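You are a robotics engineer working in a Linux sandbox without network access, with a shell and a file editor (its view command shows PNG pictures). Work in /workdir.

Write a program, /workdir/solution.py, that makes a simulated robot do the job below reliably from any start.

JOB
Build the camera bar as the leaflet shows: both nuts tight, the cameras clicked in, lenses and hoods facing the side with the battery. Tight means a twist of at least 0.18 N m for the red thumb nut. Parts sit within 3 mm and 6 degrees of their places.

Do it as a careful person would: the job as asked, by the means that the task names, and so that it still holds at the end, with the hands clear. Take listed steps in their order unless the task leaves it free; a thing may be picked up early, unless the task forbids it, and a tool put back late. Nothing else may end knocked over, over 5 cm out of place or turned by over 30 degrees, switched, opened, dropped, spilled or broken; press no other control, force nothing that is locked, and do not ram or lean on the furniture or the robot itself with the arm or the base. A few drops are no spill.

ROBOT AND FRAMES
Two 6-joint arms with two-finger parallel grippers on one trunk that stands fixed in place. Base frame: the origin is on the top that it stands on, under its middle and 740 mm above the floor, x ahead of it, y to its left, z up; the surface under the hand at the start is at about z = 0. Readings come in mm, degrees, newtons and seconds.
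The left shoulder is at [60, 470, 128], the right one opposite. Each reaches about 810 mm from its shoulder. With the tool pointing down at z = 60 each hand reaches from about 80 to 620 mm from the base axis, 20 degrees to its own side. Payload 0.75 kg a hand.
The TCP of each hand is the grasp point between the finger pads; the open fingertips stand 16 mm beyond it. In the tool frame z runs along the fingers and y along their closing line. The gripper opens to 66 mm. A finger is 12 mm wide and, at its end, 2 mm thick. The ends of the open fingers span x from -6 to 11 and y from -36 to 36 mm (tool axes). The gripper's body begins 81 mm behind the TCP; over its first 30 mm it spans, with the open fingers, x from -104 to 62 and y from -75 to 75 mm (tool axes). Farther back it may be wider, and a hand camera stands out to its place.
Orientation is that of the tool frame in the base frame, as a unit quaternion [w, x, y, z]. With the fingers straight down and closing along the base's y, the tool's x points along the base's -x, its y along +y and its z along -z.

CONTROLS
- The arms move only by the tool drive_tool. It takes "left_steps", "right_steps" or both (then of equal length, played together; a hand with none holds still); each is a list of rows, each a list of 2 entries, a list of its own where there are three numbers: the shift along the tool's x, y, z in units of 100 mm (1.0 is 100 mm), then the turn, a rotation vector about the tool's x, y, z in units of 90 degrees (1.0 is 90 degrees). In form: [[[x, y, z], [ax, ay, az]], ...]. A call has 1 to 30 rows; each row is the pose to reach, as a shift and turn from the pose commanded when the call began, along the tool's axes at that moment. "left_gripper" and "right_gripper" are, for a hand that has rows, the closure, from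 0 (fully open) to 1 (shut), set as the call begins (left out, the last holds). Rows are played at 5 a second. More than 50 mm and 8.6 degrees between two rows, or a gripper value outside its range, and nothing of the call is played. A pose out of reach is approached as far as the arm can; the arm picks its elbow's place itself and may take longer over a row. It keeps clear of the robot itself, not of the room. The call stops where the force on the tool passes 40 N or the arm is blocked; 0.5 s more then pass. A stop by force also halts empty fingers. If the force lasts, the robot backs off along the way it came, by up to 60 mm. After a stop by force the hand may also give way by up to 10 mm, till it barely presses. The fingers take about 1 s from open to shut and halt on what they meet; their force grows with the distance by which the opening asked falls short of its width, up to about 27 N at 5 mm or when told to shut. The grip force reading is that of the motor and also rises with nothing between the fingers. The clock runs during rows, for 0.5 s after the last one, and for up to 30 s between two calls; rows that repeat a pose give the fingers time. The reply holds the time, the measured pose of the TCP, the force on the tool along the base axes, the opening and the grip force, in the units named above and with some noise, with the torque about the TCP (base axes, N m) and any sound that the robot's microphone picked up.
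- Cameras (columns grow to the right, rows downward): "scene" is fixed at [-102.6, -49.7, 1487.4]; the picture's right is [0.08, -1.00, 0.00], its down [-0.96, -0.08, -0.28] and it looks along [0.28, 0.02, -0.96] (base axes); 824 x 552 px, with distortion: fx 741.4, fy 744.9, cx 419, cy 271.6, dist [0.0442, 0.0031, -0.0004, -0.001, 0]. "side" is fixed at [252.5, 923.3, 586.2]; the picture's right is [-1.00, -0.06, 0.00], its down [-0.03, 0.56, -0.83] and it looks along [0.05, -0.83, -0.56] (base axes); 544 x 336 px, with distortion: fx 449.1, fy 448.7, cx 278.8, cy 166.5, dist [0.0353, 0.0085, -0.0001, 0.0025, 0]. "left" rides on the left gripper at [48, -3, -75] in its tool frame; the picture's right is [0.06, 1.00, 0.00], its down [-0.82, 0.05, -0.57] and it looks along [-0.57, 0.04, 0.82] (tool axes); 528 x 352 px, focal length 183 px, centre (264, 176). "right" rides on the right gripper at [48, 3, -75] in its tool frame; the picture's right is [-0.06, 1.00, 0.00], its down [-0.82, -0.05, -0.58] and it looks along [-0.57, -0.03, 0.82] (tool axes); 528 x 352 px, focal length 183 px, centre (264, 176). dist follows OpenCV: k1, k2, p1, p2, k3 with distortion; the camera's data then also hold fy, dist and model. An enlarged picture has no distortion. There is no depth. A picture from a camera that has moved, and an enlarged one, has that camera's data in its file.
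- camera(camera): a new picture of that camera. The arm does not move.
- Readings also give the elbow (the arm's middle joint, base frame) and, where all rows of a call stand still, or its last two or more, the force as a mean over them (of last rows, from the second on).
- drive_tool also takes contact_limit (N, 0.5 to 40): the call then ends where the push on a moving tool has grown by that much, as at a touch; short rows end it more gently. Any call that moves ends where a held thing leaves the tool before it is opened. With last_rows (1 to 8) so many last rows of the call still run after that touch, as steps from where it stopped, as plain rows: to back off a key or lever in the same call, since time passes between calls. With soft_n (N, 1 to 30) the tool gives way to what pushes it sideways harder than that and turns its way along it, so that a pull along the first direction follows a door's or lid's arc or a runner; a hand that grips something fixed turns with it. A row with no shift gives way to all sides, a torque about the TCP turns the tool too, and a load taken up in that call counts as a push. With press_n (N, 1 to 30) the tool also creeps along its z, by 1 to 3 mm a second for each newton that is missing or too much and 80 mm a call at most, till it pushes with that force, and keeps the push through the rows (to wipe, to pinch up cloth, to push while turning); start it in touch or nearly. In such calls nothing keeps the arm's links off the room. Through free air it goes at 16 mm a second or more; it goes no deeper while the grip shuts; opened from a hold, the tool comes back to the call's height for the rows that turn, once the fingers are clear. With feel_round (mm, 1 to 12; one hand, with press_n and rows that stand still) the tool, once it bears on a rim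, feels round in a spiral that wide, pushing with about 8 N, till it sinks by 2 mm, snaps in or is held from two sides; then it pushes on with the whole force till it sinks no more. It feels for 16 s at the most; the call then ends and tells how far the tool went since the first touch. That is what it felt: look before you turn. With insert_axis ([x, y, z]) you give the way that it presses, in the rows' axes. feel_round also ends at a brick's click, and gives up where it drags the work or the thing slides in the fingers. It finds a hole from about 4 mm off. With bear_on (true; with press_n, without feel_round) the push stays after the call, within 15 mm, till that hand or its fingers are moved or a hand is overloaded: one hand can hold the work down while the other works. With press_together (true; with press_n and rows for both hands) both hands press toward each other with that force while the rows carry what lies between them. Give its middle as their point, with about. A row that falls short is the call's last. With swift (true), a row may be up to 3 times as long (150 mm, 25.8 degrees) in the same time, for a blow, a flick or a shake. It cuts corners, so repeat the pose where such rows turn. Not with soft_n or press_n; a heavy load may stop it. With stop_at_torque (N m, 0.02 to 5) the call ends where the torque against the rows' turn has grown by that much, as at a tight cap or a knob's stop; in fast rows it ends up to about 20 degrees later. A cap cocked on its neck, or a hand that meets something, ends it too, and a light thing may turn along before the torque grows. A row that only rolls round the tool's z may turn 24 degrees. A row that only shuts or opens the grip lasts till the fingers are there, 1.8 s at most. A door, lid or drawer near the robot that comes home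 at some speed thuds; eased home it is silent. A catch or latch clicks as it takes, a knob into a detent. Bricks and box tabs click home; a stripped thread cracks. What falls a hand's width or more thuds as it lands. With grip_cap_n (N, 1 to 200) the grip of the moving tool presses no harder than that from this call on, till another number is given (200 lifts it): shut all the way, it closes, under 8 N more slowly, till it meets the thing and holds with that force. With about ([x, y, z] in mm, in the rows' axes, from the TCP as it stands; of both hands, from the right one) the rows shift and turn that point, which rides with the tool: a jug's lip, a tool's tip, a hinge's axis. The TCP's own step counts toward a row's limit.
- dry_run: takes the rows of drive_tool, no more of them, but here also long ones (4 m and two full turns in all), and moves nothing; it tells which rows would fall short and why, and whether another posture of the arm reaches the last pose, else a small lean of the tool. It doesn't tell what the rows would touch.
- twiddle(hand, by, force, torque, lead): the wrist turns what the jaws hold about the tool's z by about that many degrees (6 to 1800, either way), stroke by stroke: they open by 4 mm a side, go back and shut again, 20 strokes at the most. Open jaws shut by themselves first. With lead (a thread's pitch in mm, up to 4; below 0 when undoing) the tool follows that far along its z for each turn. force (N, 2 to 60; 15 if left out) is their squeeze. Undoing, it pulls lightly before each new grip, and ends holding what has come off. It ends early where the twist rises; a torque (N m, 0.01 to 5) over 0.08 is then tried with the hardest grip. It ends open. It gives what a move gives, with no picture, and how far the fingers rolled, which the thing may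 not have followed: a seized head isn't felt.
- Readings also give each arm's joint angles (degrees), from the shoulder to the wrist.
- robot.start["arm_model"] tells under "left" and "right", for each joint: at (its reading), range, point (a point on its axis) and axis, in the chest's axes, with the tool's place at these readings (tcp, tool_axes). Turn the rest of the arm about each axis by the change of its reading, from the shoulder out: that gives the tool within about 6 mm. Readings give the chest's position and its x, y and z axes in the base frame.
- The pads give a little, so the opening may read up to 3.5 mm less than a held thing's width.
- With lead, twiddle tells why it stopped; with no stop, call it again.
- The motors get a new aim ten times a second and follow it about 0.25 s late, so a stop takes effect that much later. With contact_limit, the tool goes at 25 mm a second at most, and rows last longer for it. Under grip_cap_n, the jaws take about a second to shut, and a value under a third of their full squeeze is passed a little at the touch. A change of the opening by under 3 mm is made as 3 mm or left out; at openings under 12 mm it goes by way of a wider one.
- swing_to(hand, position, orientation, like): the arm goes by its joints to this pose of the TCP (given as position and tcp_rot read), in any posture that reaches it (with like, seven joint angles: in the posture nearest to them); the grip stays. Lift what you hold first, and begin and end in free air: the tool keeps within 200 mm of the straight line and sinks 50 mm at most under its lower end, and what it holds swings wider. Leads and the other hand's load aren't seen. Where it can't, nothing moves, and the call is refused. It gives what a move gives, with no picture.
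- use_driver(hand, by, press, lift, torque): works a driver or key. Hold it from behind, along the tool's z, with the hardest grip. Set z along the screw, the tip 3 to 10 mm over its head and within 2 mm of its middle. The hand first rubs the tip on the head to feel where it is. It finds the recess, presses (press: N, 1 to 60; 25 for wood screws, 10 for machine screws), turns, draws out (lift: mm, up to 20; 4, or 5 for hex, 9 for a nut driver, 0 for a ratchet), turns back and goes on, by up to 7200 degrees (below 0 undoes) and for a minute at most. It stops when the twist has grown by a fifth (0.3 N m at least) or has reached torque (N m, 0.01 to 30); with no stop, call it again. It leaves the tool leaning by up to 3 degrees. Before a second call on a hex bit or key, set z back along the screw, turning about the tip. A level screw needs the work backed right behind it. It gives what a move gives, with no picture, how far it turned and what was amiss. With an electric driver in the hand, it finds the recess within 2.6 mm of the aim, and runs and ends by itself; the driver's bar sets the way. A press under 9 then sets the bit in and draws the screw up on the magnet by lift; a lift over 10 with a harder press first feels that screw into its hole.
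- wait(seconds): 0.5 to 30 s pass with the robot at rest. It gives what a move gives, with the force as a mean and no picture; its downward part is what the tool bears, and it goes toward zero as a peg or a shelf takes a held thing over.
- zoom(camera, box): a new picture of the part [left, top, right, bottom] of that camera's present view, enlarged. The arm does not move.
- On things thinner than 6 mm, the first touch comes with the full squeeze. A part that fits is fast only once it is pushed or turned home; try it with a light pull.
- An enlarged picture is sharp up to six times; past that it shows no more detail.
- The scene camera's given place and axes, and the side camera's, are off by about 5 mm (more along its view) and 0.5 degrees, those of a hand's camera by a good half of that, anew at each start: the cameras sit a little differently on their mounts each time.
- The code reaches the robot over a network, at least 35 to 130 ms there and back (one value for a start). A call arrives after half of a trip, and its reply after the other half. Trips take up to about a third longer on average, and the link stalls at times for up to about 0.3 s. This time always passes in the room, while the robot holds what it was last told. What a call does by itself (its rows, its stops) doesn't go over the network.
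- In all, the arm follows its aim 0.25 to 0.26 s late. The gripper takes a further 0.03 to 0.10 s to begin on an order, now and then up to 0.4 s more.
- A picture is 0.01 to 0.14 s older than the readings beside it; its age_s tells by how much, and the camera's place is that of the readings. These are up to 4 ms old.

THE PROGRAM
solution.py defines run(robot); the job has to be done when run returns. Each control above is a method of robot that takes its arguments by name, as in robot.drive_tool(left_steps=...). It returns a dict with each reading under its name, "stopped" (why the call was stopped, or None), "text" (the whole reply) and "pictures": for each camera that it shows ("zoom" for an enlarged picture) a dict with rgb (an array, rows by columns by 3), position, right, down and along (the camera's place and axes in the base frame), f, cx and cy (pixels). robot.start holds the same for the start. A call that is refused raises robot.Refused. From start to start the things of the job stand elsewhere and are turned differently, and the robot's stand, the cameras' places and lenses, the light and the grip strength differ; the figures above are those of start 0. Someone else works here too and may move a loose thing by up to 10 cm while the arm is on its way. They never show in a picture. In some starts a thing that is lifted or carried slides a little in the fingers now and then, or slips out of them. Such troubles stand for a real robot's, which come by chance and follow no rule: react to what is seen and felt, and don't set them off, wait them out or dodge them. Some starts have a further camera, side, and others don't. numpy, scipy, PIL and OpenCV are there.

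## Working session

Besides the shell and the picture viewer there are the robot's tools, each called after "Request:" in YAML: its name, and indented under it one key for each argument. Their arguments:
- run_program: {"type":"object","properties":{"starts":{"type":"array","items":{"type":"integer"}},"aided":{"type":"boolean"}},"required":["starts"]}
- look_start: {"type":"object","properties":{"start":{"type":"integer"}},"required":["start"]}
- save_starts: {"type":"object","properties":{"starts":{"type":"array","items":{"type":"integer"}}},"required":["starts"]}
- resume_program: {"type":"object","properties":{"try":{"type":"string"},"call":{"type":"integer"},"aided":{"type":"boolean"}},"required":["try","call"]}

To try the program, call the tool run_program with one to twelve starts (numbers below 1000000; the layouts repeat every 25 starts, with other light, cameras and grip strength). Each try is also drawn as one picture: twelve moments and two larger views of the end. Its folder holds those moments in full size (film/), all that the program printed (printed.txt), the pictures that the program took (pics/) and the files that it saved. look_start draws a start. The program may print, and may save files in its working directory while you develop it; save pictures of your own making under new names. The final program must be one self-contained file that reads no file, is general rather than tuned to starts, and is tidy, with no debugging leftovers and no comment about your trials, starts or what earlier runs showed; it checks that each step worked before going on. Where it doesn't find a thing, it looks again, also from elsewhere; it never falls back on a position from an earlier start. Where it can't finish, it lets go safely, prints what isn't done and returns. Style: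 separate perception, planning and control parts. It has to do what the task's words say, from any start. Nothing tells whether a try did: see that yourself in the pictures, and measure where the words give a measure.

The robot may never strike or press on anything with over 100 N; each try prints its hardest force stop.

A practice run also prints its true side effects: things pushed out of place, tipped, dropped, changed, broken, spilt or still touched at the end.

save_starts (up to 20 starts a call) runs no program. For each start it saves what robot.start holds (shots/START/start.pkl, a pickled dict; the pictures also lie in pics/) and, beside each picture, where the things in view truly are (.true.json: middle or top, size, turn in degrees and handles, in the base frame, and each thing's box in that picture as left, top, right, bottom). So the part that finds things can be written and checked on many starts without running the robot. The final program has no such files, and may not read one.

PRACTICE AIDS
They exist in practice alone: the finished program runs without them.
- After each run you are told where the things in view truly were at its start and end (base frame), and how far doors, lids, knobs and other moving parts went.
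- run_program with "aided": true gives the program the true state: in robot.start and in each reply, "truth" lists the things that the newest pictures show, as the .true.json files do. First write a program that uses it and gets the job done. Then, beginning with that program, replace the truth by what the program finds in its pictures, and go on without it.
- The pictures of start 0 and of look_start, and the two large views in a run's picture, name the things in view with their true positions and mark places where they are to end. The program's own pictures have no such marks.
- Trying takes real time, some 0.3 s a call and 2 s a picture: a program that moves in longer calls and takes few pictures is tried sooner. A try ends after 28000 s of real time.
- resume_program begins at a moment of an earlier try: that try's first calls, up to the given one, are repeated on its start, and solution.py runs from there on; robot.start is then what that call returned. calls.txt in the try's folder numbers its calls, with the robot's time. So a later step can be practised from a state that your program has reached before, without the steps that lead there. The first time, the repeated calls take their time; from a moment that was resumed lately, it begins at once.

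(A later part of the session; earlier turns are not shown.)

```bash
cd /workdir; sed -n 1,213p src/b_parts.py; cat dev/harness.py
```

```text
# ======================================================================================
# GEOMETRY: the parts, with z up as they are built in, x along the rail and -y to the front
# ======================================================================================

def foot_shape():
    shape = Shape().box((-125, -66, 0), (125, 66, 14), radius=1.6, corner=8.4)
    for x in STUD_X:
        shape.fence((x, RAIL_Y), (10.6, 10.6), (15.3, 15.3), 14, 40, 0.5, 1.7)
    shape.fence((-60, -30), (50.9, 14.9), (53.55, 17.55), 14, 28, 0.1, 1.0)
    return shape.fence((60, -28), (45.9, 25.9), (48.55, 28.55), 14, 24, 0.1, 1.0)


def stud_shape():
    return Shape().rod(0, 0, 2.95, 100, 125.3).ring(np.array([0, 0, 126.0]), 2.3, count=8)


def rail_shape():
    shape = Shape().box((-134, -18, 0), (134, 18, 12), corner=4)
    for x in PEG_X:
        shape.box((x - 6.9, -6.9, 12), (x + 6.9, 6.9, 21), radius=0.3)
    for x in STUD_X:
        shape.ring(np.array([x, 0, 12.0]), 3.4, inward=True, count=8).ring(np.array([x, 0, 0.0]), 3.4, -Z, True, count=8)
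    return shape


def nut_shape():
    shape = Shape().rod(0, 0, 12.9, 6, 14).rod(0, 0, 7.5, 0, 6, weight=0.5)
    shape.ring(15 * Z, 12.05, weight=0.6).ring(6 * Z, 12.85, -Z, weight=0.6).ring(0 * Z, 7.5, -Z, weight=0.5)
    return shape.ring(15 * Z, 3.2, inward=True, count=8, weight=2).ring(0 * Z, 3.2, -Z, True, count=8, weight=2)


def cradle_shape():
    shape = Shape().outline((-29.4, -17.4, 0), (29.4, 17.4, 20), radius=0.3, corner=2.2)
    for low, high in (((26.8, -16.8, 0), (28.8, 16.8, 20)), ((-28.8, 14.75, 0), (28.8, 16.8, 20)),
                      ((7.45, -16.8, 0), (28.8, 16.8, 11)), ((-28.8, 7.45, 0), (28.8, 16.8, 11))):
        shape.block(low, high).block(np.multiply(low, (-1, -1, 1)), np.multiply(high, (-1, -1, 1)))
    shape.outline((-26.8, -14.75, 11), (26.8, 14.75, 20), inward=True, sides=0)
    shape.outline((-7.45, -7.45, 0), (7.45, 7.45, 11), inward=True, sides=0, bottom=0)
    for side in (X, -X, Y, -Y):
        along = np.cross(Z, side)
        shape.edge(7.45 * (side - along), 7.45 * (side + along), -side, -Z)
    return shape


def camera_shape(lenses=True):
    shape = Shape().box((-26, -14, 0), (26, 14, 62), radius=4.5, bottom=1.0)
    for x, z, radius in LENSES if lenses else ():
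        shape.ring(np.array([x, -14.3, z]), radius - 1.0, -Y, inward=True, weight=1.5)
    return shape


def hood_shape():
    a, b, wall, roof = 29.4, 24.75, 2.5, 24.8
    shape = Shape().box((-a, -b, roof), (a, b, 27), bottom=0, sides=0).block((-a, b - wall, 0), (a, b, roof))
    shape.edge((wall - a, -b, roof), (a - wall, -b, roof), -Y, -Z).edge((-a, b, 0), (a, b, 0), Y, -Z)
    shape.edge((wall - a, b - wall, 0), (a - wall, b - wall, 0), -Y, -Z)
    for side in (-1, 1):
        outer, inner = side * a, side * (a - wall)
        shape.block((outer, -b, 0), (inner, b, roof))
        shape.edge((outer, -b, 0), (outer, b, 0), side * X, -Z).edge((inner, -b, 0), (inner, b - wall, 0), -side * X, -Z)
        shape.edge((outer, -b, 0), (outer, -b, 27), side * X, -Y).edge((outer, b, 0), (outer, b, 27), side * X, Y)
        shape.edge((inner, -b, 0), (inner, -b, roof), -side * X, -Y)
    return shape


def tray_shape():
    shape = Shape().block((-138, -143, 0), (138, 143, TRAY_FLOOR - 1))
    return shape.fence((0, 0), (136, 141), (140, 145), TRAY_FLOOR, 14, radius=1.5, corner=6)


def leaflet_shape():
    lean = shift(z=6) @ turn(1, 30.5)
    shape = Shape().solid(apply(lean, list(itertools.product((0, 3), (-210, 210), (0, 297)))))
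    for a, b, out in (((0, -210, 0), (0, 210, 0), -Z), ((0, -210, 297), (0, 210, 297), Z),
                      ((0, -210, 0), (0, -210, 297), -Y), ((0, 210, 0), (0, 210, 297), Y)):
        shape.edge(apply(lean, a), apply(lean, b), -lean[:3, 0], lean[:3, :3] @ out)
    return shape.block((20, -210, 0), (190, 210, 4))


def leaflet_boxes():
    sheet = Boxes.between(((-2, -214, 0), (30, 214, 299))).at(shift(z=6) @ turn(1, 30.5))
    return Boxes.join(sheet, Boxes.between(((40, -214, 0), (195, 214, 60)), ((100, -150, 0), (195, 150, 170))))


def finger_shape(opening):
    """Both fingers in the tool's frame, a little larger than they are, for what they hide."""
    shape = Shape()
    outline = [(-6.5, 17.5, -1.2, 3.5), (10, 17.5, -1.2, 3.5), (-22, -25, 2, 23), (22, -25, 2, 23),
               (-32, -50, 4, 29), (31, -48, 4, 29), (-24, -72, 4, 29), (24, -72, 4, 29)]
    for side in (-1, 1):
        shape.solid([(x, side * (opening / 2 + y), z) for x, z, *faces in outline for y in faces])
    return shape


def gripper_boxes(opening):
    """The fingers, the bar that carries them, the motor, the cameras and the wrist in the tool's frame."""
    fingers = [((x0, side * (opening / 2 + inner), z0), (x1, side * (opening / 2 + outer), z1)) for side in (-1, 1)
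               for x0, x1, inner, outer, z0, z1 in (
                   (-6, 9.5, 0, 4.5, 11, 16), (-8, 11, 0.5, 7, 6, 11), (-10, 12, 1, 10, 0, 6), (-14, 15, 1.5, 15, -10, 0),
                   (-18, 18, 2.5, 20, -20, -10), (-24, 24, 3.5, 26.5, -35, -20), (-30, 30, 5, 27, -62, -35),
                   (-22, 21, 5, 27, -71, -62))]
    return Boxes.between(*fingers, ((-22, -76, -96), (20, 76, -71)), ((-30, -54, -116), (26, 54, -80)),
                         ((-40, -38, -133), (28, 38, -85)), ((-113, -24, -141), (-38, 24, -94)),
                         ((20, -10, -92), (63, 10, -70)), ((-32, -32, -225), (32, 32, -133)))


RAIL_Y, STUD_X, PEG_X, TRAY_FLOOR = 36.0, (-56.0, 56.0), (-110.0, 0.0, 110.0), 4.0
LENSES = ((-7.0, 36.0, 10.0), (13.0, 44.0, 5.5), (13.0, 30.0, 5.5))
HALF_TURN = [np.eye(4), turn(2, 180)]
QUARTER_TURNS = [turn(2, angle) for angle in (0, 90, 180, 270)]
LYING = {"up": np.eye(4), "front": turn(0, 90), "back": turn(0, -90), "over": turn(0, 180),
         "left": turn(1, -90), "right": turn(1, 90)}

# Redness, blueness, their spread, and by how much a thing of the colour is at least lighter than what is round it.
COLOURS = {"grey": (0.0, 0.0, 0.13, -9), "dark": (0.0, 0.02, 0.13, -9), "white": (0.0, 0.0, 0.11, 0.35),
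           "metal": (0.0, 0.03, 0.11, 0.3), "cork": (0.1, -0.17, 0.13, -9), "orange": (0.52, -0.68, 0.24, -9),
           "red": (0.75, -0.1, 0.36, -9), "blue": (-0.52, 0.6, 0.36, -9), "green": (-0.48, -0.22, 0.27, -9)}


class Kind:
    """A kind of thing: its looks, the turns that leave it the same, how it can lie and the room it takes.

    rests names the ways to lie, the usual ones first; spans are its boxes' corners, if one box is too coarse.
    lookalikes are the turns that only its spots tell apart: (point, normal) pairs where it lacks its colour.
    """

    def __init__(self, name, shape, colour, count, symmetries, rests=("up",), spans=None, lookalikes=(), spots=(), usual=1):
        self.name, self.shape, self.colour, self.count, self.symmetries = name, shape, colour, count, symmetries
        self.spots, self.usual = np.array(spots, float).reshape(-1, 2, 3), usual
        edges = shape.edges
        reach = edges[:, 12:13] * (1 - np.abs(unit(edges[:, 3:6] - edges[:, :3])))
        ends = np.vstack([edges[:, k:k + 3] + side * reach for k in (0, 3) for side in (-1, 1)] + [shape.points])
        self.low, self.high = ends.min(axis=0), ends.max(axis=0)
        self.middle, self.size = (self.low + self.high) / 2, self.high - self.low
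        self.boxes = spans if isinstance(spans, Boxes) else Boxes.between(*(spans or [(self.low, self.high)]))
        self.rests = {name: shift(z=self.height(LYING[name]) / 2) @ LYING[name] @ shift(*-self.middle) for name in rests}
        self.lookalikes = [np.eye(4)] + [shift(*self.middle) @ turn(axis, 180) @ shift(*-self.middle) for axis in lookalikes]

    def height(self, pose):
        return np.abs(pose[2, :3]) @ self.size

    def resting(self, rest, x, y, z, yaw):
        """The pose of the thing lying on the level z with its middle over (x, y)."""
        return shift(x, y, z) @ turn(2, yaw) @ self.rests[rest]

    def levelled(self, pose, z):
        """The nearest pose at which the thing lies flat on the level z."""
        up = np.eye(3)[np.abs(pose[2, :3]).argmax()]
        up = pose[:3, :3] @ up * np.sign(pose[2, :3] @ up)
        flat = frame(cv2.Rodrigues(unit(np.cross(up, Z)) * np.radians(tilt_between(up, Z)))[0] @ pose[:3, :3], 0.0)
        return shift(*apply(pose, self.middle)[:2], z + self.height(flat) / 2) @ flat @ shift(*-self.middle)

    def alike(self, pose, other):
        """Of the poses that look like this one, the nearest to the other."""
        return max((pose @ s for s in self.symmetries), key=lambda p: np.trace(p[:3, :3].T @ other[:3, :3]))


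FOOT = Kind("foot", foot_shape(), "grey", 1, [np.eye(4)], spans=[
    ((-125, -66, 0), (125, 66, 14)), ((-113.6, -47.6, 14), (-6.4, -12.4, 28)), ((11.4, -56.6, 14), (108.6, 0.6, 24)),
    *(((x - 15.3, RAIL_Y - 15.3, 14), (x + 15.3, RAIL_Y + 15.3, 40)) for x in STUD_X)])
TRAY = Kind("tray", tray_shape(), "cork", 2, HALF_TURN, spans=[
    ((-140, -145, 0), (140, 145, TRAY_FLOOR)), *(((136 * s, -145, 0), (140 * s, 145, 15)) for s in (-1, 1)),
    *(((-140, 141 * s, 0), (140, 145 * s, 15)) for s in (-1, 1))])
LEAFLET = Kind("leaflet", leaflet_shape(), "paper", 1, [np.eye(4)], spans=leaflet_boxes())
HOLDER = Kind("holder", Shape().fence((0, 0), (11, 11), (15, 15), 0, 24), "cork", 2, QUARTER_TURNS)
UPRIGHT = Kind("upright", stud_shape().box((-10, -10, 0), (10, 10, 100), radius=0.3), "metal", 2, QUARTER_TURNS,
               ["up", "front"], [((-10, -10, 0), (10, 10, 100)), ((-3, -3, 100), (3, 3, 126))])
RAIL = Kind("rail", rail_shape(), "dark", 1, HALF_TURN, ["up", "front", "over"],
            [((-134, -18, 0), (134, 18, 12)), *(((x - 7, -7, 12), (x + 7, 7, 21)) for x in PEG_X)])
NUT = Kind("nut", nut_shape(), "red", 2, [turn(2, angle) for angle in range(0, 360, 15)], ["up", "over", "front"],
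           Boxes.join(*(Boxes.between(((-12.6, -5.3, 0), (12.6, 5.3, 15))).at(turn(2, a)) for a in (0, 45, 90, 135))))
CRADLE = Kind("cradle", cradle_shape(), "dark", 3, HALF_TURN, ["up", "over", "front", "left"])
CAMERA = Kind("camera", camera_shape(False), "white", 3, [np.eye(4)], ["front", "up", "left"], lookalikes=(0, 1, 2),
              spots=[((x, -14, z), -Y) for x, z, _ in LENSES], usual=3)
HOOD = Kind("hood", hood_shape(), "orange", 3, [np.eye(4)], ["up", "over", "back", "front", "left", "right"],
            lookalikes=(2,), spots=[((x, -24.75, 8), -Y) for x in (-12, 0, 12)])
BATTERY = Kind("battery", Shape().box((-50, -14, 0), (50, 14, 64), radius=4.8), "blue", 1, [np.eye(4)],
               ["up", "front", "back", "left"], lookalikes=(2,), spots=[((x, 14, 40), Y) for x in (-25, 0, 25)])
RECORDER = Kind("recorder", Shape().box((-45, -25, 0), (45, 25, 28), radius=2.5), "green", 1, HALF_TURN,
                ["up", "front"])
# What tells the ends of a kind apart, and the length of the body that is much the same both ways round.
ENDS = {UPRIGHT: (stud_shape(), 100.0), NUT: (Shape().ring(0 * Z, 7.5, -Z), 15.0)}
PARTS = [RAIL, HOOD, BATTERY, RECORDER, NUT, CRADLE, CAMERA, UPRIGHT]


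class Step:
    """One step of the leaflet: a kind of part, its place in the foot's frame and the steps whose parts carry it.

    depth is how far it goes down from where it first meets them, and proud how far it stays up till it is screwed
    or clicked home. entry is its pose in the place's frame when it is let go, and snug how far it is drawn to the
    front, against a wall, on its way down. lean is how far the hand may be from upright, and gate how far in front
    of the place it comes down and leaves again. thing is the part once it sits there, and fast tells that it is home.
    """

    def __init__(self, kind, place, depth, carriers=(), proud=0.0, entry=np.eye(4), snug=0.0, lean=50.0, gate=0.0):
        self.kind, self.place, self.depth, self.carriers = kind, place, depth, list(carriers)
        self.proud, self.entry, self.snug, self.lean, self.gate = proud, entry, snug, lean, gate
        self.thing, self.fast = None, False


def leaflet_steps():
    """The steps in their order. The finished bar is in the hand's way for the last two, which go in tipped forward."""
    uprights = [Step(UPRIGHT, shift(x, RAIL_Y, 14), 26) for x in STUD_X]
    rail = Step(RAIL, shift(0, RAIL_Y, 114), 26, uprights)
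    nuts = [Step(NUT, shift(x, RAIL_Y, 126), 14, [upright], proud=6, lean=16) for x, upright in zip(STUD_X, uprights)]
    cradles = [Step(CRADLE, shift(x, RAIL_Y, 126), 9, [rail]) for x in PEG_X]
    cameras = [Step(CAMERA, cradle.place @ shift(z=11), 9, [cradle], proud=2) for cradle in cradles]
    hoods = [Step(HOOD, camera.place @ shift(0, -7.6, 37.2), 25, [camera], snug=1) for camera in cameras]
    recorder = Step(RECORDER, shift(60, -28, 14), 10, entry=shift(y=-21.5) @ turn(0, 19) @ shift(y=25))
    battery = Step(BATTERY, shift(-60, -30, 14), 10, entry=shift(0, -11.5, 4) @ turn(0, 14) @ shift(y=14),
                   snug=2.5, lean=62, gate=30)
    return [*uprights, rail, *nuts, *cradles, *cameras, *hoods, recorder, battery]


# ---- development harness ----
import io as _io, os as _os, pickle as _pickle, time as _time, json as _json, traceback as _tb
np.set_printoptions(precision=2, suppress=True, linewidth=200)
_DEV = {"calls": 0, "job": None, "t0": _time.time(), "pics": 0}
_OPT = _json.load(open('/workdir/dev/options.json'))
def _fmt(a):
    if isinstance(a, (float, np.floating)): return '%.2f' % a
    if isinstance(a, tuple): return '(' + ' '.join(_fmt(x) for x in a) + ')'
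    if isinstance(a, np.ndarray): return '[' + ' '.join('%g' % round(float(x), 2) for x in a.ravel()) + ']'
    return str(a)
class Halt(BaseException): pass
def log(*a):
    with open('log.txt', 'a') as f: print('%4d' % _DEV["calls"], *map(_fmt, a), file=f)
def note_call(control, arguments, reply):
    _DEV["calls"] += 1
    lines = [l for l in reply["text"].split('\n') if 'sound' in l.lower() or 'heard' in l.lower() or 'microphone' in l.lower()]
    if reply.get("stopped") or lines: log('    !', control, reply.get("stopped"), lines)
    with open('replies.txt', 'a') as f: print(_DEV["calls"], control, {k: v for k, v in arguments.items() if 'steps' not in k}, '\n   ', reply["text"].replace('\n', ' | '), file=f)
def note_lag(q, move, lag):
    with open('lags.txt', 'a') as f: print(*np.r_[q, move, lag].round(3), file=f)
def extra_text(reply):
    return ' | '.join(l for l in reply["text"].split('\n') if not l.startswith(('left_', 'right_', 'chest', 'left joints', 'right joints')))
def describe(t):
    if t is None: return None
    return '%s cost %.1f %s tilt %s/%d end %s w %g' % (t.hand, t.cost, 'last' if t.last else 'relay', '-' if t.start is None else int(tilt_between((t.start @ t.grasp.pose)[:3, 2], -Z)), tilt_between((t.end @ t.grasp.pose)[:3, 2], -Z), _fmt(t.end[:3, 3].round()), t.grasp.width)
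def pack(view):
    return dict(vars(view), image=view.image.round().clip(0, 255).astype(np.uint8), blockers=[(s.corners, p) for s, p in view.blockers])
def unpack(d):
    view = View.__new__(View); vars(view).update(d); view.image = d["image"].astype(np.float32); view.blockers = []
    for corners, p in d["blockers"]:
        s = Shape()
        for c in corners: s.solid(c)
        view.blockers.append((s, p))
    return view
def dump(tag, **items):
    _os.makedirs('dumps', exist_ok=True)
    things = [(t.kind.name, t.pose, t in _DEV["job"].world.built) for t in _DEV["job"].world.things]
    items = {k: [pack(v) for v in x] if k == "views" else x for k, x in items.items()}
    _pickle.dump(dict(items, things=things), open('dumps/%04d_%s.pkl' % (_DEV["calls"], tag), 'wb'))
def keep_picture(view, items, tag):
    if not _OPT.get("pictures", True): return
    if tag in _OPT.get("views", ()):
        _os.makedirs('views', exist_ok=True); d = dict(vars(view), image=view.image.round().astype(np.uint8), blockers=[(s.corners, p) for s, p in view.blockers])
        _pickle.dump((d, [(next((k.name for k in PARTS + [FOOT] if k.shape is s), None), p) for s, p in items]), open('views/%04d_%s.pkl' % (_DEV["calls"], tag), 'wb'))
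    im = (255 * (np.clip(view.image[:, :, ::-1], 0, 255) / 255.) ** 0.7).astype(np.uint8).copy()
    for k, (shape, pose) in enumerate(items):
        c = Contour(view, shape, pose, [it for j, it in enumerate(items) if j != k])
        for p, h in zip(c.pixels, c.half):
            cv2.line(im, tuple(int(x) for x in (p - 0.4 * h) * 16), tuple(int(x) for x in (p + 0.4 * h) * 16), ((0, 255, 0), (255, 0, 255))[k % 2], 1, cv2.LINE_AA, 4)
    _os.makedirs('dbg', exist_ok=True); cv2.imwrite('dbg/%04d_%s.jpg' % (_DEV["calls"], tag), im)
class _P(_pickle.Pickler):
    def persistent_id(self, o):
        if o is _DEV.get("robot"): return "robot"
        return self.names.get(id(o))
class _U(_pickle.Unpickler):
    def persistent_load(self, n): return _DEV["robot"] if n == "robot" else globals()[n]
def checkpoint(tag, extra=None):
    job = _DEV["job"]; log('== checkpoint', tag, 'sim %.0f s, real %.0f s, cpu %.0f s' % (job.link.reading["time"], _time.time() - _DEV["t0"], _time.process_time()))
    job.scout.calibration.sightings = []
    _os.makedirs('state', exist_ok=True)
    with open('state/%d.pkl' % _DEV["calls"], 'wb') as f:
        p = _P(f); p.names = {id(v): k for k, v in globals().items() if isinstance(v, (type, Kind)) and (isinstance(v, Kind) or v.__module__ == __name__)}
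        keep = vars(job).pop("look_round", None); p.dump((_DEV["calls"], job, extra))
        if keep: job.look_round = keep
    if tag == _OPT.get("stop"): raise Halt()
def dev_begin(job):
    _DEV["robot"] = job.link.robot
    if job.link.reading.get("time", 1) > 0.5 or "left_position" not in job.link.reading: raise SystemExit
    _DEV["job"] = job
    return job
_run = run
def run(robot):
    _DEV["robot"] = robot
    if robot.start.get("time", 1) < 0.5:
        if _OPT.get("fresh"):
            job = dev_begin(Job(robot)); job.persist(job.look_round); checkpoint("surveyed")
            exec(open(_OPT["fresh"]).read(), globals()); script(job, None); return
        with contextlib.suppress(Halt): _run(robot)
        return
    _DEV["calls"], job, extra = _U(open(_OPT["resume"], 'rb')).load(); _DEV["job"] = job
    for old, new in zip(job.world.steps, leaflet_steps()):
        for k, v in vars(new).items():
            if k not in ("thing", "carriers", "fast") and (k not in vars(old) or k in ("place", "depth", "entry", "snug", "lean", "proud", "gate")): setattr(old, k, v)
    for s in job.world.steps:
        if "fast" not in vars(s): s.fast = s.thing is not None
    for o, k, v in ((job.world, "doubted", []), (job.world, "shunned", []), (job.world, "missed", None), (job.link, "clicks", 0), (job.handler, "intent", None), (job.handler, "fumbles", 0), (job.world, "far", 720.0), (job.mover, "trails", dict.fromkeys(HANDS, ()))): vars(o).setdefault(k, v)
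    job.look_round = lambda: None
    for t in job.world.things: vars(t).setdefault('vetted', True)
    for t in job.world.things: t.pose = frame(Rotation.from_matrix(t.pose[:3, :3]).as_matrix(), t.pose[:3, 3])
    for arm in job.arms.values(): arm.synced = False
    try:
        if _OPT.get("script"): exec(open(_OPT["script"]).read(), globals()); script(job, extra)
        else: job.build()
    except Halt: pass
    except (Failure, Mishap) as trouble: job.give_up(trouble)
```

```bash
cd /workdir; sed -n 72,205p src/n_skills.py
```

```text
            slid = transfer.start is None
            if not slid:
                transfer = self.approach(step, thing, transfer)
                slid = self.pick(self.arms[transfer.hand], thing, transfer)
            arm, unsure = self.arms[transfer.hand], len(thing.options) > 1
            if unsure:
                self.scout.show(arm)
            if unsure or slid:
                transfer = self.plan(step, thing)
            if transfer.last:
                return arm, transfer.end
            self.set_down(arm, transfer.end)
            transfer = self.plan(step, thing)
            if transfer is None:
                break
        raise Mishap(f"the {thing.kind.name} cannot be turned as it is needed")

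    def approach(self, step, thing, transfer):
        """Takes the open hand over a thing and plans anew with what its camera shows, till the plan stands."""
        for _ in range(5):
            arm, tool = self.arms[transfer.hand], transfer.start @ transfer.grasp.pose
            self.intent = arm.hand, tool
            self.mover.park(self.mover.other(arm))
            router = self.mover.router(arm, transfer.grasp.opening)
            line = arm.kinematics.solve(np.array([tool @ shift(z=-back) for back in (42, 56, 70, 84)]))
            free = np.cumprod(np.r_[True, ((arm.kinematics.room(line) > 1) & (router.clearance(line) > 6))[1:]])
            if not self.mover.go(arm, line[free.sum() - 1], transfer.grasp.opening):
                raise Mishap(f"there is no way to the {thing.kind.name}")
            self.scout.inspect(arm, thing)
            transfer = self.plan(step, thing, self.intent)
            if transfer is None:
                break
            if transfer.hand == arm.hand and np.less(gap_between(tool, transfer.start @ transfer.grasp.pose), (12, 12)).all():
                return transfer
        raise Mishap(f"the {thing.kind.name} cannot be taken as it lies")

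    def pick(self, arm, thing, transfer):
        """Takes and lifts a thing; tells whether it sits in the hand otherwise than planned."""
        grasp, thing.pose = transfer.grasp, transfer.start
        self.move(arm, thing.pose @ grasp.pose @ shift(z=-42), pace=20, opening=grasp.opening)
        before = thing.pose
        self.scout.inspect(arm, thing)
        if gap_between(before, thing.pose)[1] > 45:
            raise Mishap(f"the {thing.kind.name} is not as it was")
        tool = thing.pose @ grasp.pose
        self.move(arm, tool @ shift(z=-30), tool @ shift(z=-1))
        arm.settle(tool, PINCH, 1.3, 1.0, 2)
        if gap_between(tool, arm.pose)[0] > 7:
            raise Mishap(f"the hand does not get to the {thing.kind.name}")
        width = arm.grip(0.0)
        log("  grip", width, grasp.width, twist_between(tool, arm.pose))  # DEV
        if not -4.5 < width - grasp.width < 2.5:
            raise Mishap(f"the fingers did not shut on the {thing.kind.name}")
        arm.thing, arm.grasp, self.fumbles = thing, Grasp(inverse(thing.pose) @ arm.pose, grasp.width), 0
        arm.grasp.pose[:3, 3] -= arm.grasp.pose[:3, 1] * (arm.grasp.pose[:3, 1] @ (arm.grasp.pose - grasp.pose)[:3, 3])
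        self.move(arm, shift(z=Station.RISE) @ arm.pose, pace=9)
        self.check_grip(arm)
        self.scout.check_held(arm)
        return not np.less(gap_between(grasp.pose, arm.grasp.pose), (3, 5)).all()

    @staticmethod
    def check_grip(arm):
        if not arm.holds:
            raise Mishap(f"the {arm.thing.kind.name} has slipped out of the hand")

    @staticmethod
    def move(arm, *targets, **options):
        stopped = arm.line(*targets, **options)
        if stopped:
            raise Mishap(f"the {arm.hand} hand was stopped ({stopped})")

    def carry(self, arm, pose, rise):
        """Takes the held thing to so many mm over a pose."""
        self.intent = arm.hand, pose @ arm.grasp.pose
        if not self.mover.go(arm, arm.kinematics.solve(shift(z=rise) @ pose @ arm.grasp.pose)):
            raise Mishap(f"there is no way for the {arm.thing.kind.name}")
        self.check_grip(arm)

    def set_down(self, arm, pose):
        thing = arm.thing
        self.carry(arm, pose, Station.RISE)
        self.scout.check_held(arm)
        tool = pose @ arm.grasp.pose
        self.move(arm, shift(z=6) @ tool)
        self.move(arm, shift(z=-1.5) @ tool, pace=5)
        thing.level = apply(pose, thing.kind.middle)[2] - thing.kind.height(pose) / 2
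        self.let_go(arm)
        self.draw_back(arm, 42, 56, 70)
        self.scout.inspect(arm, thing)

    def unload(self, arm):
        """Puts down what a hand holds, however it sits there; it has to be found anew."""
        thing = arm.thing
        tool = unloading(self.mover.router(arm), thing.kind.boxes.at(inverse(arm.grasp.pose)), self.world.spots(40))
        if tool is None:
            raise Mishap(f"there is no room to put the {thing.kind.name} down")
        self.carry(arm, tool @ inverse(arm.grasp.pose), 40)
        arm.line(tool, pace=6, free=False, contact_limit=15)
        self.let_go(arm)
        self.world.lose(thing)
        self.draw_back(arm, 56)

    @staticmethod
    def let_go(arm):
        arm.thing.pose = arm.pose @ inverse(arm.grasp.pose)
        opening, arm.thing, arm.grasp = arm.grasp.opening, None, None
        arm.grip(opening)

    def draw_back(self, arm, *distances):
        """Takes the open hand back along its fingers, by the first of some distances at which it is clear."""
        targets = np.array([arm.pose @ shift(z=-distance) for distance in distances])
        joints = arm.kinematics.solve(targets)
        target = targets[np.where(arm.kinematics.room(joints) > 0, self.mover.router(arm).clearance(joints, 9.0), -99).argmax()]
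        for _ in range(3):
            arm.sync()
            self.move(arm, target)
            log("  drawn back", targets.tolist().index(target.tolist()), twist_between(target, arm.pose))  # DEV
            if gap_between(target, arm.pose)[0] < 7:
                return
            arm.synced = False
        raise Mishap(f"the {arm.hand} hand does not come back")

    def back_off(self, arm):
        """After a mishap, takes a hand clear of what it has met; it keeps what it still holds."""
        if arm.thing:
            arm.grip(0.0)
            if arm.holds:
                arm.thing.pose = arm.pose @ inverse(arm.grasp.pose)
            else:
                self.world.lose(arm.thing)
                arm.thing, arm.grasp = None, None
        elif arm.value("finger_force") > 5:
            arm.grip(arm.opening + 10)
        if arm.pose[2, 3] < 320:
```

```bash
cd /workdir; cat dev/t28.py dev/t29.py dev/s9.py; cat src/l_eyes.py | sed -n 1,60p
```

```text
exec(open('/workdir/dev/off.py').read())
import time
KINDS={k.name:k for k in PARTS+[FOOT,TRAY,LEAFLET,HOLDER]}
NAMES = {"upright": "upright", "cradle": "camera cradle", "hood": "sun hood", "camera": "bar camera", "nut": "red thumb nut", "battery": "bar battery", "recorder": "green recorder"}
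fs=sorted(glob.glob('/workdir/runs/038_start*/dumps/*hand*'))
def world_of(d):
    w=World(None)
    for n,p,b in d['things']: w.add(KINDS[n],p)
    return w
def case(n):
    d=pickle.load(open(fs[n],'rb')); w=world_of(d); thing=w.things[d['index']]; kind=thing.kind
    es=[e for e in d['truth'] if e['name']==NAMES[kind.name]]
    e=min(es,key=lambda e:np.linalg.norm(thing.middle-e['centre'])) if es else None
    if e is None or np.linalg.norm((thing.middle-e['centre'])[:2])>25: return None
    wide,close=map(unpack,d['views'])
    c=np.array(e['centre'])+np.r_[np.random.default_rng(n).normal(0,5,2),0]
    base=np.r_[c[:2],w.level_at(c)]
    others=w.shapes_near(thing.middle,thing,*w.of(TRAY))
    views=[wide.around(base+10*Z,np.linalg.norm(kind.size)+30,0.6),close]
    return kind,e,views,base,others
def tilt_of(p): return np.degrees(np.arccos(np.clip(p[2,2],-1,1)))
def right(kind,e,p):
    t=tilt_of(p); dt=min(abs(t-e['tilt']),abs(180-t-e['tilt']) if kind in (CAMERA,BATTERY,RECORDER) else 999)
    return np.linalg.norm(apply(p,kind.middle)-e['centre']),dt
if __name__=='__main__':
    out={}
    for n in range(int(sys.argv[1]),len(fs),2):
        c=case(n)
        if c is None: continue
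        kind,e,views,base,others=c; t=time.time(); res=[]
        for askew,doubt in ((False,Scout.RESTING),(True,np.diag([4.0, 4.0, 6.0, 10.0, 10.0, 6.0])**2)):
            starts=likely_ways(views[0],kind,base,others,askew)[:14]
            fits=[Fit(views[:1],kind.shape,s,doubt,others,(7,5,3,2)) for s in starts]
            order=np.argsort([-f.merit for f in fits])[:5]
            for i in order:
                f=Fit(views,kind.shape,starts[i],doubt,others,start=fits[i].pose)
                res.append((askew,int(i),f.score,f.seen,f.merit,f.pose,*right(kind,e,f.pose)))
        out[n]=res
        s='%3d %-8s tilt %3d %4.1fs '%(n,kind.name,e['tilt'],time.time()-t)
        for a in (False,True):
            r=max([r for r in res if r[0]==a],key=lambda r:r[4]); s+='| #%2d %.2f %3.0f m%4.0f d%3.0f t%3.0f '%(r[1],r[2],r[3],r[4],r[6],r[7])
        print(s,flush=True)
    pickle.dump(out,open('/tmp/rec%s.pkl'%sys.argv[1],'wb'))
_n=__name__; __name__='x'
exec(open('/workdir/dev/t28.py').read())
VERBOSE=False
_l=log
def log(*a):
    if a[0]=="  ends": print("      ",*map(_fmt,a),end=" ")
out={}
for n in range(int(sys.argv[1]),len(fs),2):
    c=case(n)
    if c is None or len(sys.argv)>2 and c[0].name not in sys.argv[2:]: continue
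    kind,e,views,base,others=c; t=time.time()
    lie=Lie(views,kind,kind.resting('up',*base,17.),True,others); lie.reconsider(base[2]); f=lie.fit
    out[n]=(f.pose,lie.flat,f.score); d,dt=right(kind,e,f.pose)
    print('%3d %-8s tilt %3d %4.1fs flat %d %.2f d%3.0f t%3.0f %s'%(n,kind.name,e['tilt'],time.time()-t,lie.flat,f.score,d,dt,'  <<<' if d>7 or dt>7 else ''),flush=True)
if len(sys.argv)==2: pickle.dump(out,open('/tmp/lie%s.pkl'%sys.argv[1],'wb'))
NAMES = {UPRIGHT: "upright", CRADLE: "camera cradle", HOOD: "sun hood", CAMERA: "bar camera", NUT: "red thumb nut", BATTERY: "bar battery", RECORDER: "green recorder", RAIL: "camera rail"}
def truth(job, camera="scene"):
    return job.link.call("camera", camera=camera).get("truth") or []
def script(job, extra):
    world, H, S, M = job.world, job.handler, job.scout, job.mover
    rng = np.random.default_rng(int(abs(world.foot.middle[0]) * 100))
    things = world.loose(UPRIGHT, CRADLE, HOOD, CAMERA, NUT, BATTERY, RECORDER)
    things = [things[k] for k in rng.permutation(len(things))][:12]
    batch = []
    for n, thing in enumerate(things):
        if thing not in world.things: continue
        try:
            step = world.last_step(thing.kind)
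            transfer = H.plan(step, thing)
            if transfer is not None:
                transfer = H.approach(step, thing, transfer)
                arm = job.arms[transfer.hand]
                H.pick(arm, thing, transfer)
                home = thing.middle
                for attempt in range(30):
                    u = 0 if rng.random() < 0.2 else min(rng.uniform(0, 1.25), 1)
                    point = home + u * (world.foot.middle + np.r_[rng.normal(0, 40, 2), 0] - home)
                    point[2] = rng.uniform(55, 190) if u else rng.uniform(55, 90)
                    tool = nudged(arm.pose, np.r_[point - home, rng.normal(0, 18, 2), rng.uniform(-90, 90) * u])
                    q = arm.kinematics.solve(tool)
                    if arm.kinematics.room(q) > 4 and M.router(arm).clearance(q) > 12 and M.go(arm, q): break
                H.let_go(arm); arm.grip(66.0)
                log("dropped", thing.kind.name, thing.middle)
                job.link.call("wait", seconds=2)
                thing.dropped_at = thing.middle
                thing.pose = thing.kind.resting("front" if thing.kind is UPRIGHT else "up", *thing.middle[:2], 0, 0)
                M.park(arm)
                batch.append(thing)
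                locate(job, thing, truth(job))
        except (Mishap, ValueError) as m:
            log("MISHAP", m)
            with contextlib.suppress(Mishap):
                for arm in job.arms.values():
                    H.back_off(arm)
                    if arm.thing: H.let_go(arm)
        if len(batch) >= 4 or n == len(things) - 1:
            try:
                S.clear_view()
                t = truth(job)
                for b in batch: locate(job, b, t)
                dump("table", views=[S.eyes.table()], truth=t, dropped=[(world.things.index(b), b.true, b.dropped_at) for b in batch if b in world.things])
                for b in batch:
                    for k in range(2): look(job, b, rng, k)
            except (Mishap, ValueError) as m:
                log("MISHAP", m)
            batch = []
def locate(job, thing, t):
    others = [o for o in job.world.of(thing.kind) if o is not thing]
    cands = [e for e in t if e["name"] == NAMES[thing.kind] and all(np.hypot(*(o.middle[:2] - e["centre"][:2])) > 16 for o in others)]
    thing.true = min(cands, key=lambda e: np.hypot(*(thing.dropped_at[:2] - e["centre"][:2]))) if cands else None
    log("  true", thing.kind.name, thing.true)
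    if thing.true:
        e = thing.true
        rest = "up" if e["tilt"] < 45 or "front" not in thing.kind.rests else "front"
        thing.pose = thing.kind.resting(rest, *e["centre"][:2], max(e["foot_top_z"][0], 0), e["yaw"])
def look(job, thing, rng, k):
    M, S = job.mover, job.scout
    point = thing.middle
    for arm in sorted(job.arms.values(), key=lambda a: abs(a.kinematics.shoulder[1, 3] - point[1])):
        M.park(M.other(arm))
        tools = np.array([shift(*point) @ turn(2, rng.uniform(0, 360)) @ turn(1, 180 + rng.uniform(-1, 1) * (45 if k else 15)) @ shift(z=-9 - rng.uniform(60, 90)) for _ in range(200)])
        q = arm.kinematics.solve(tools)
        q = q[arm.kinematics.room(q) > 4]
        if len(q): q = q[M.router(arm).clearance(q) > 20]
        if len(q) and M.go_near(arm, q) is not None:
            wide = S.eyes.wide(arm.hand); t = job.link.reading.get("truth") or []
            close = S.eyes.close(arm.hand, [point], np.linalg.norm(thing.kind.size) / 2 + 18)
            dump("hand", views=[wide, close], truth=t, kind=thing.kind.name, index=job.world.things.index(thing), true=thing.true)
            return


# ======================================================================================
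# CONTROL: the cameras, and the arms' ways through the room
# ======================================================================================

class Eyes:
    """Takes pictures, and notes on each where its camera truly is and which of the robot's parts it shows."""

    MAST_FOOT = Boxes.between(((-50, -50, 0), (50, 50, 30))).shape()

    def __init__(self, link, calibration, arms):
        self.link, self.calibration, self.arms = link, calibration, arms
        self.lenses = {camera: View(link.reading["pictures"][camera]) for camera in HANDS + ("scene",)}

    def _noted(self, view, camera):
        view.camera = camera
        if camera in HANDS:
            arm = self.arms[camera]
            view.joints = arm.nominal.solve(view.read @ inverse(arm.mount))
            view.tool = arm.kinematics.forward(view.joints + self.calibration.offsets(camera))
            view.blockers = [(finger_shape(arm.opening), view.tool)]
        else:
            bodies = [boxes for arm in self.arms.values() for boxes in
                      (arm.kinematics.body(arm.joints, gripper_boxes(arm.opening)), arm.kinematics.base())]
            view.blockers = [(Boxes.join(*bodies).shape(), np.eye(4)), (self.MAST_FOOT, np.eye(4))]
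        view.pose = self.calibration.camera(view)
        return view

    def outlook(self, camera):
        """A camera's present view, without a new picture."""
        view = copy.copy(self.lenses[camera])
        if camera in HANDS:
            view.read = self.arms[camera].read_pose @ self.arms[camera].mount
        return self._noted(view, camera)

    def wide(self, camera):
        return self._noted(View(self.link.call("camera", camera=camera)["pictures"][camera]), camera)

    def _zoom(self, camera, corner, size):
        return self.link.call("zoom", camera=camera, box=[int(round(v)) for v in (*corner, *corner + size)])["pictures"]["zoom"]

    def close(self, camera, points, margin=12.0):
        """An enlarged view of some points and so many mm round them; finer than the shapes are known is of no use."""
        view = self.outlook(camera)
        pixels, depth = view.project(np.atleast_2d(points))
        pixels, per_mm = np.clip(pixels, 0, view.size), view.focal[0] / max(np.median(depth), 30.0)
        low, high = pixels.min(axis=0) - margin * per_mm, pixels.max(axis=0) + margin * per_mm
        size = view.size * min(max(((high - low) / view.size).max(), 0.2 * per_mm, 1 / 6), 0.9)
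        return self._noted(View(self._zoom(camera, np.clip((low + high - size) / 2, 0, view.size - size), size)), camera)

    def table(self):
        """The scene camera's view of the whole table, joined from enlarged pictures."""
        view = self.outlook("scene")
        pixels, depth = view.project(table_grid(20).reshape(-1, 3))
        pixels = pixels[view.inside(pixels)]
        zoom = np.clip(np.median(depth) / view.focal[0] / 0.7, 1.5, 4)
        size, low, high = view.size / zoom, pixels.min(axis=0), pixels.max(axis=0)
        counts = np.ceil((high - low - size) / (size - 100 / zoom)).astype(int) + 1
        corners = itertools.product(*(np.linspace(a, b, n) for a, b, n in zip(low, np.maximum(high - size, low), counts)))
```

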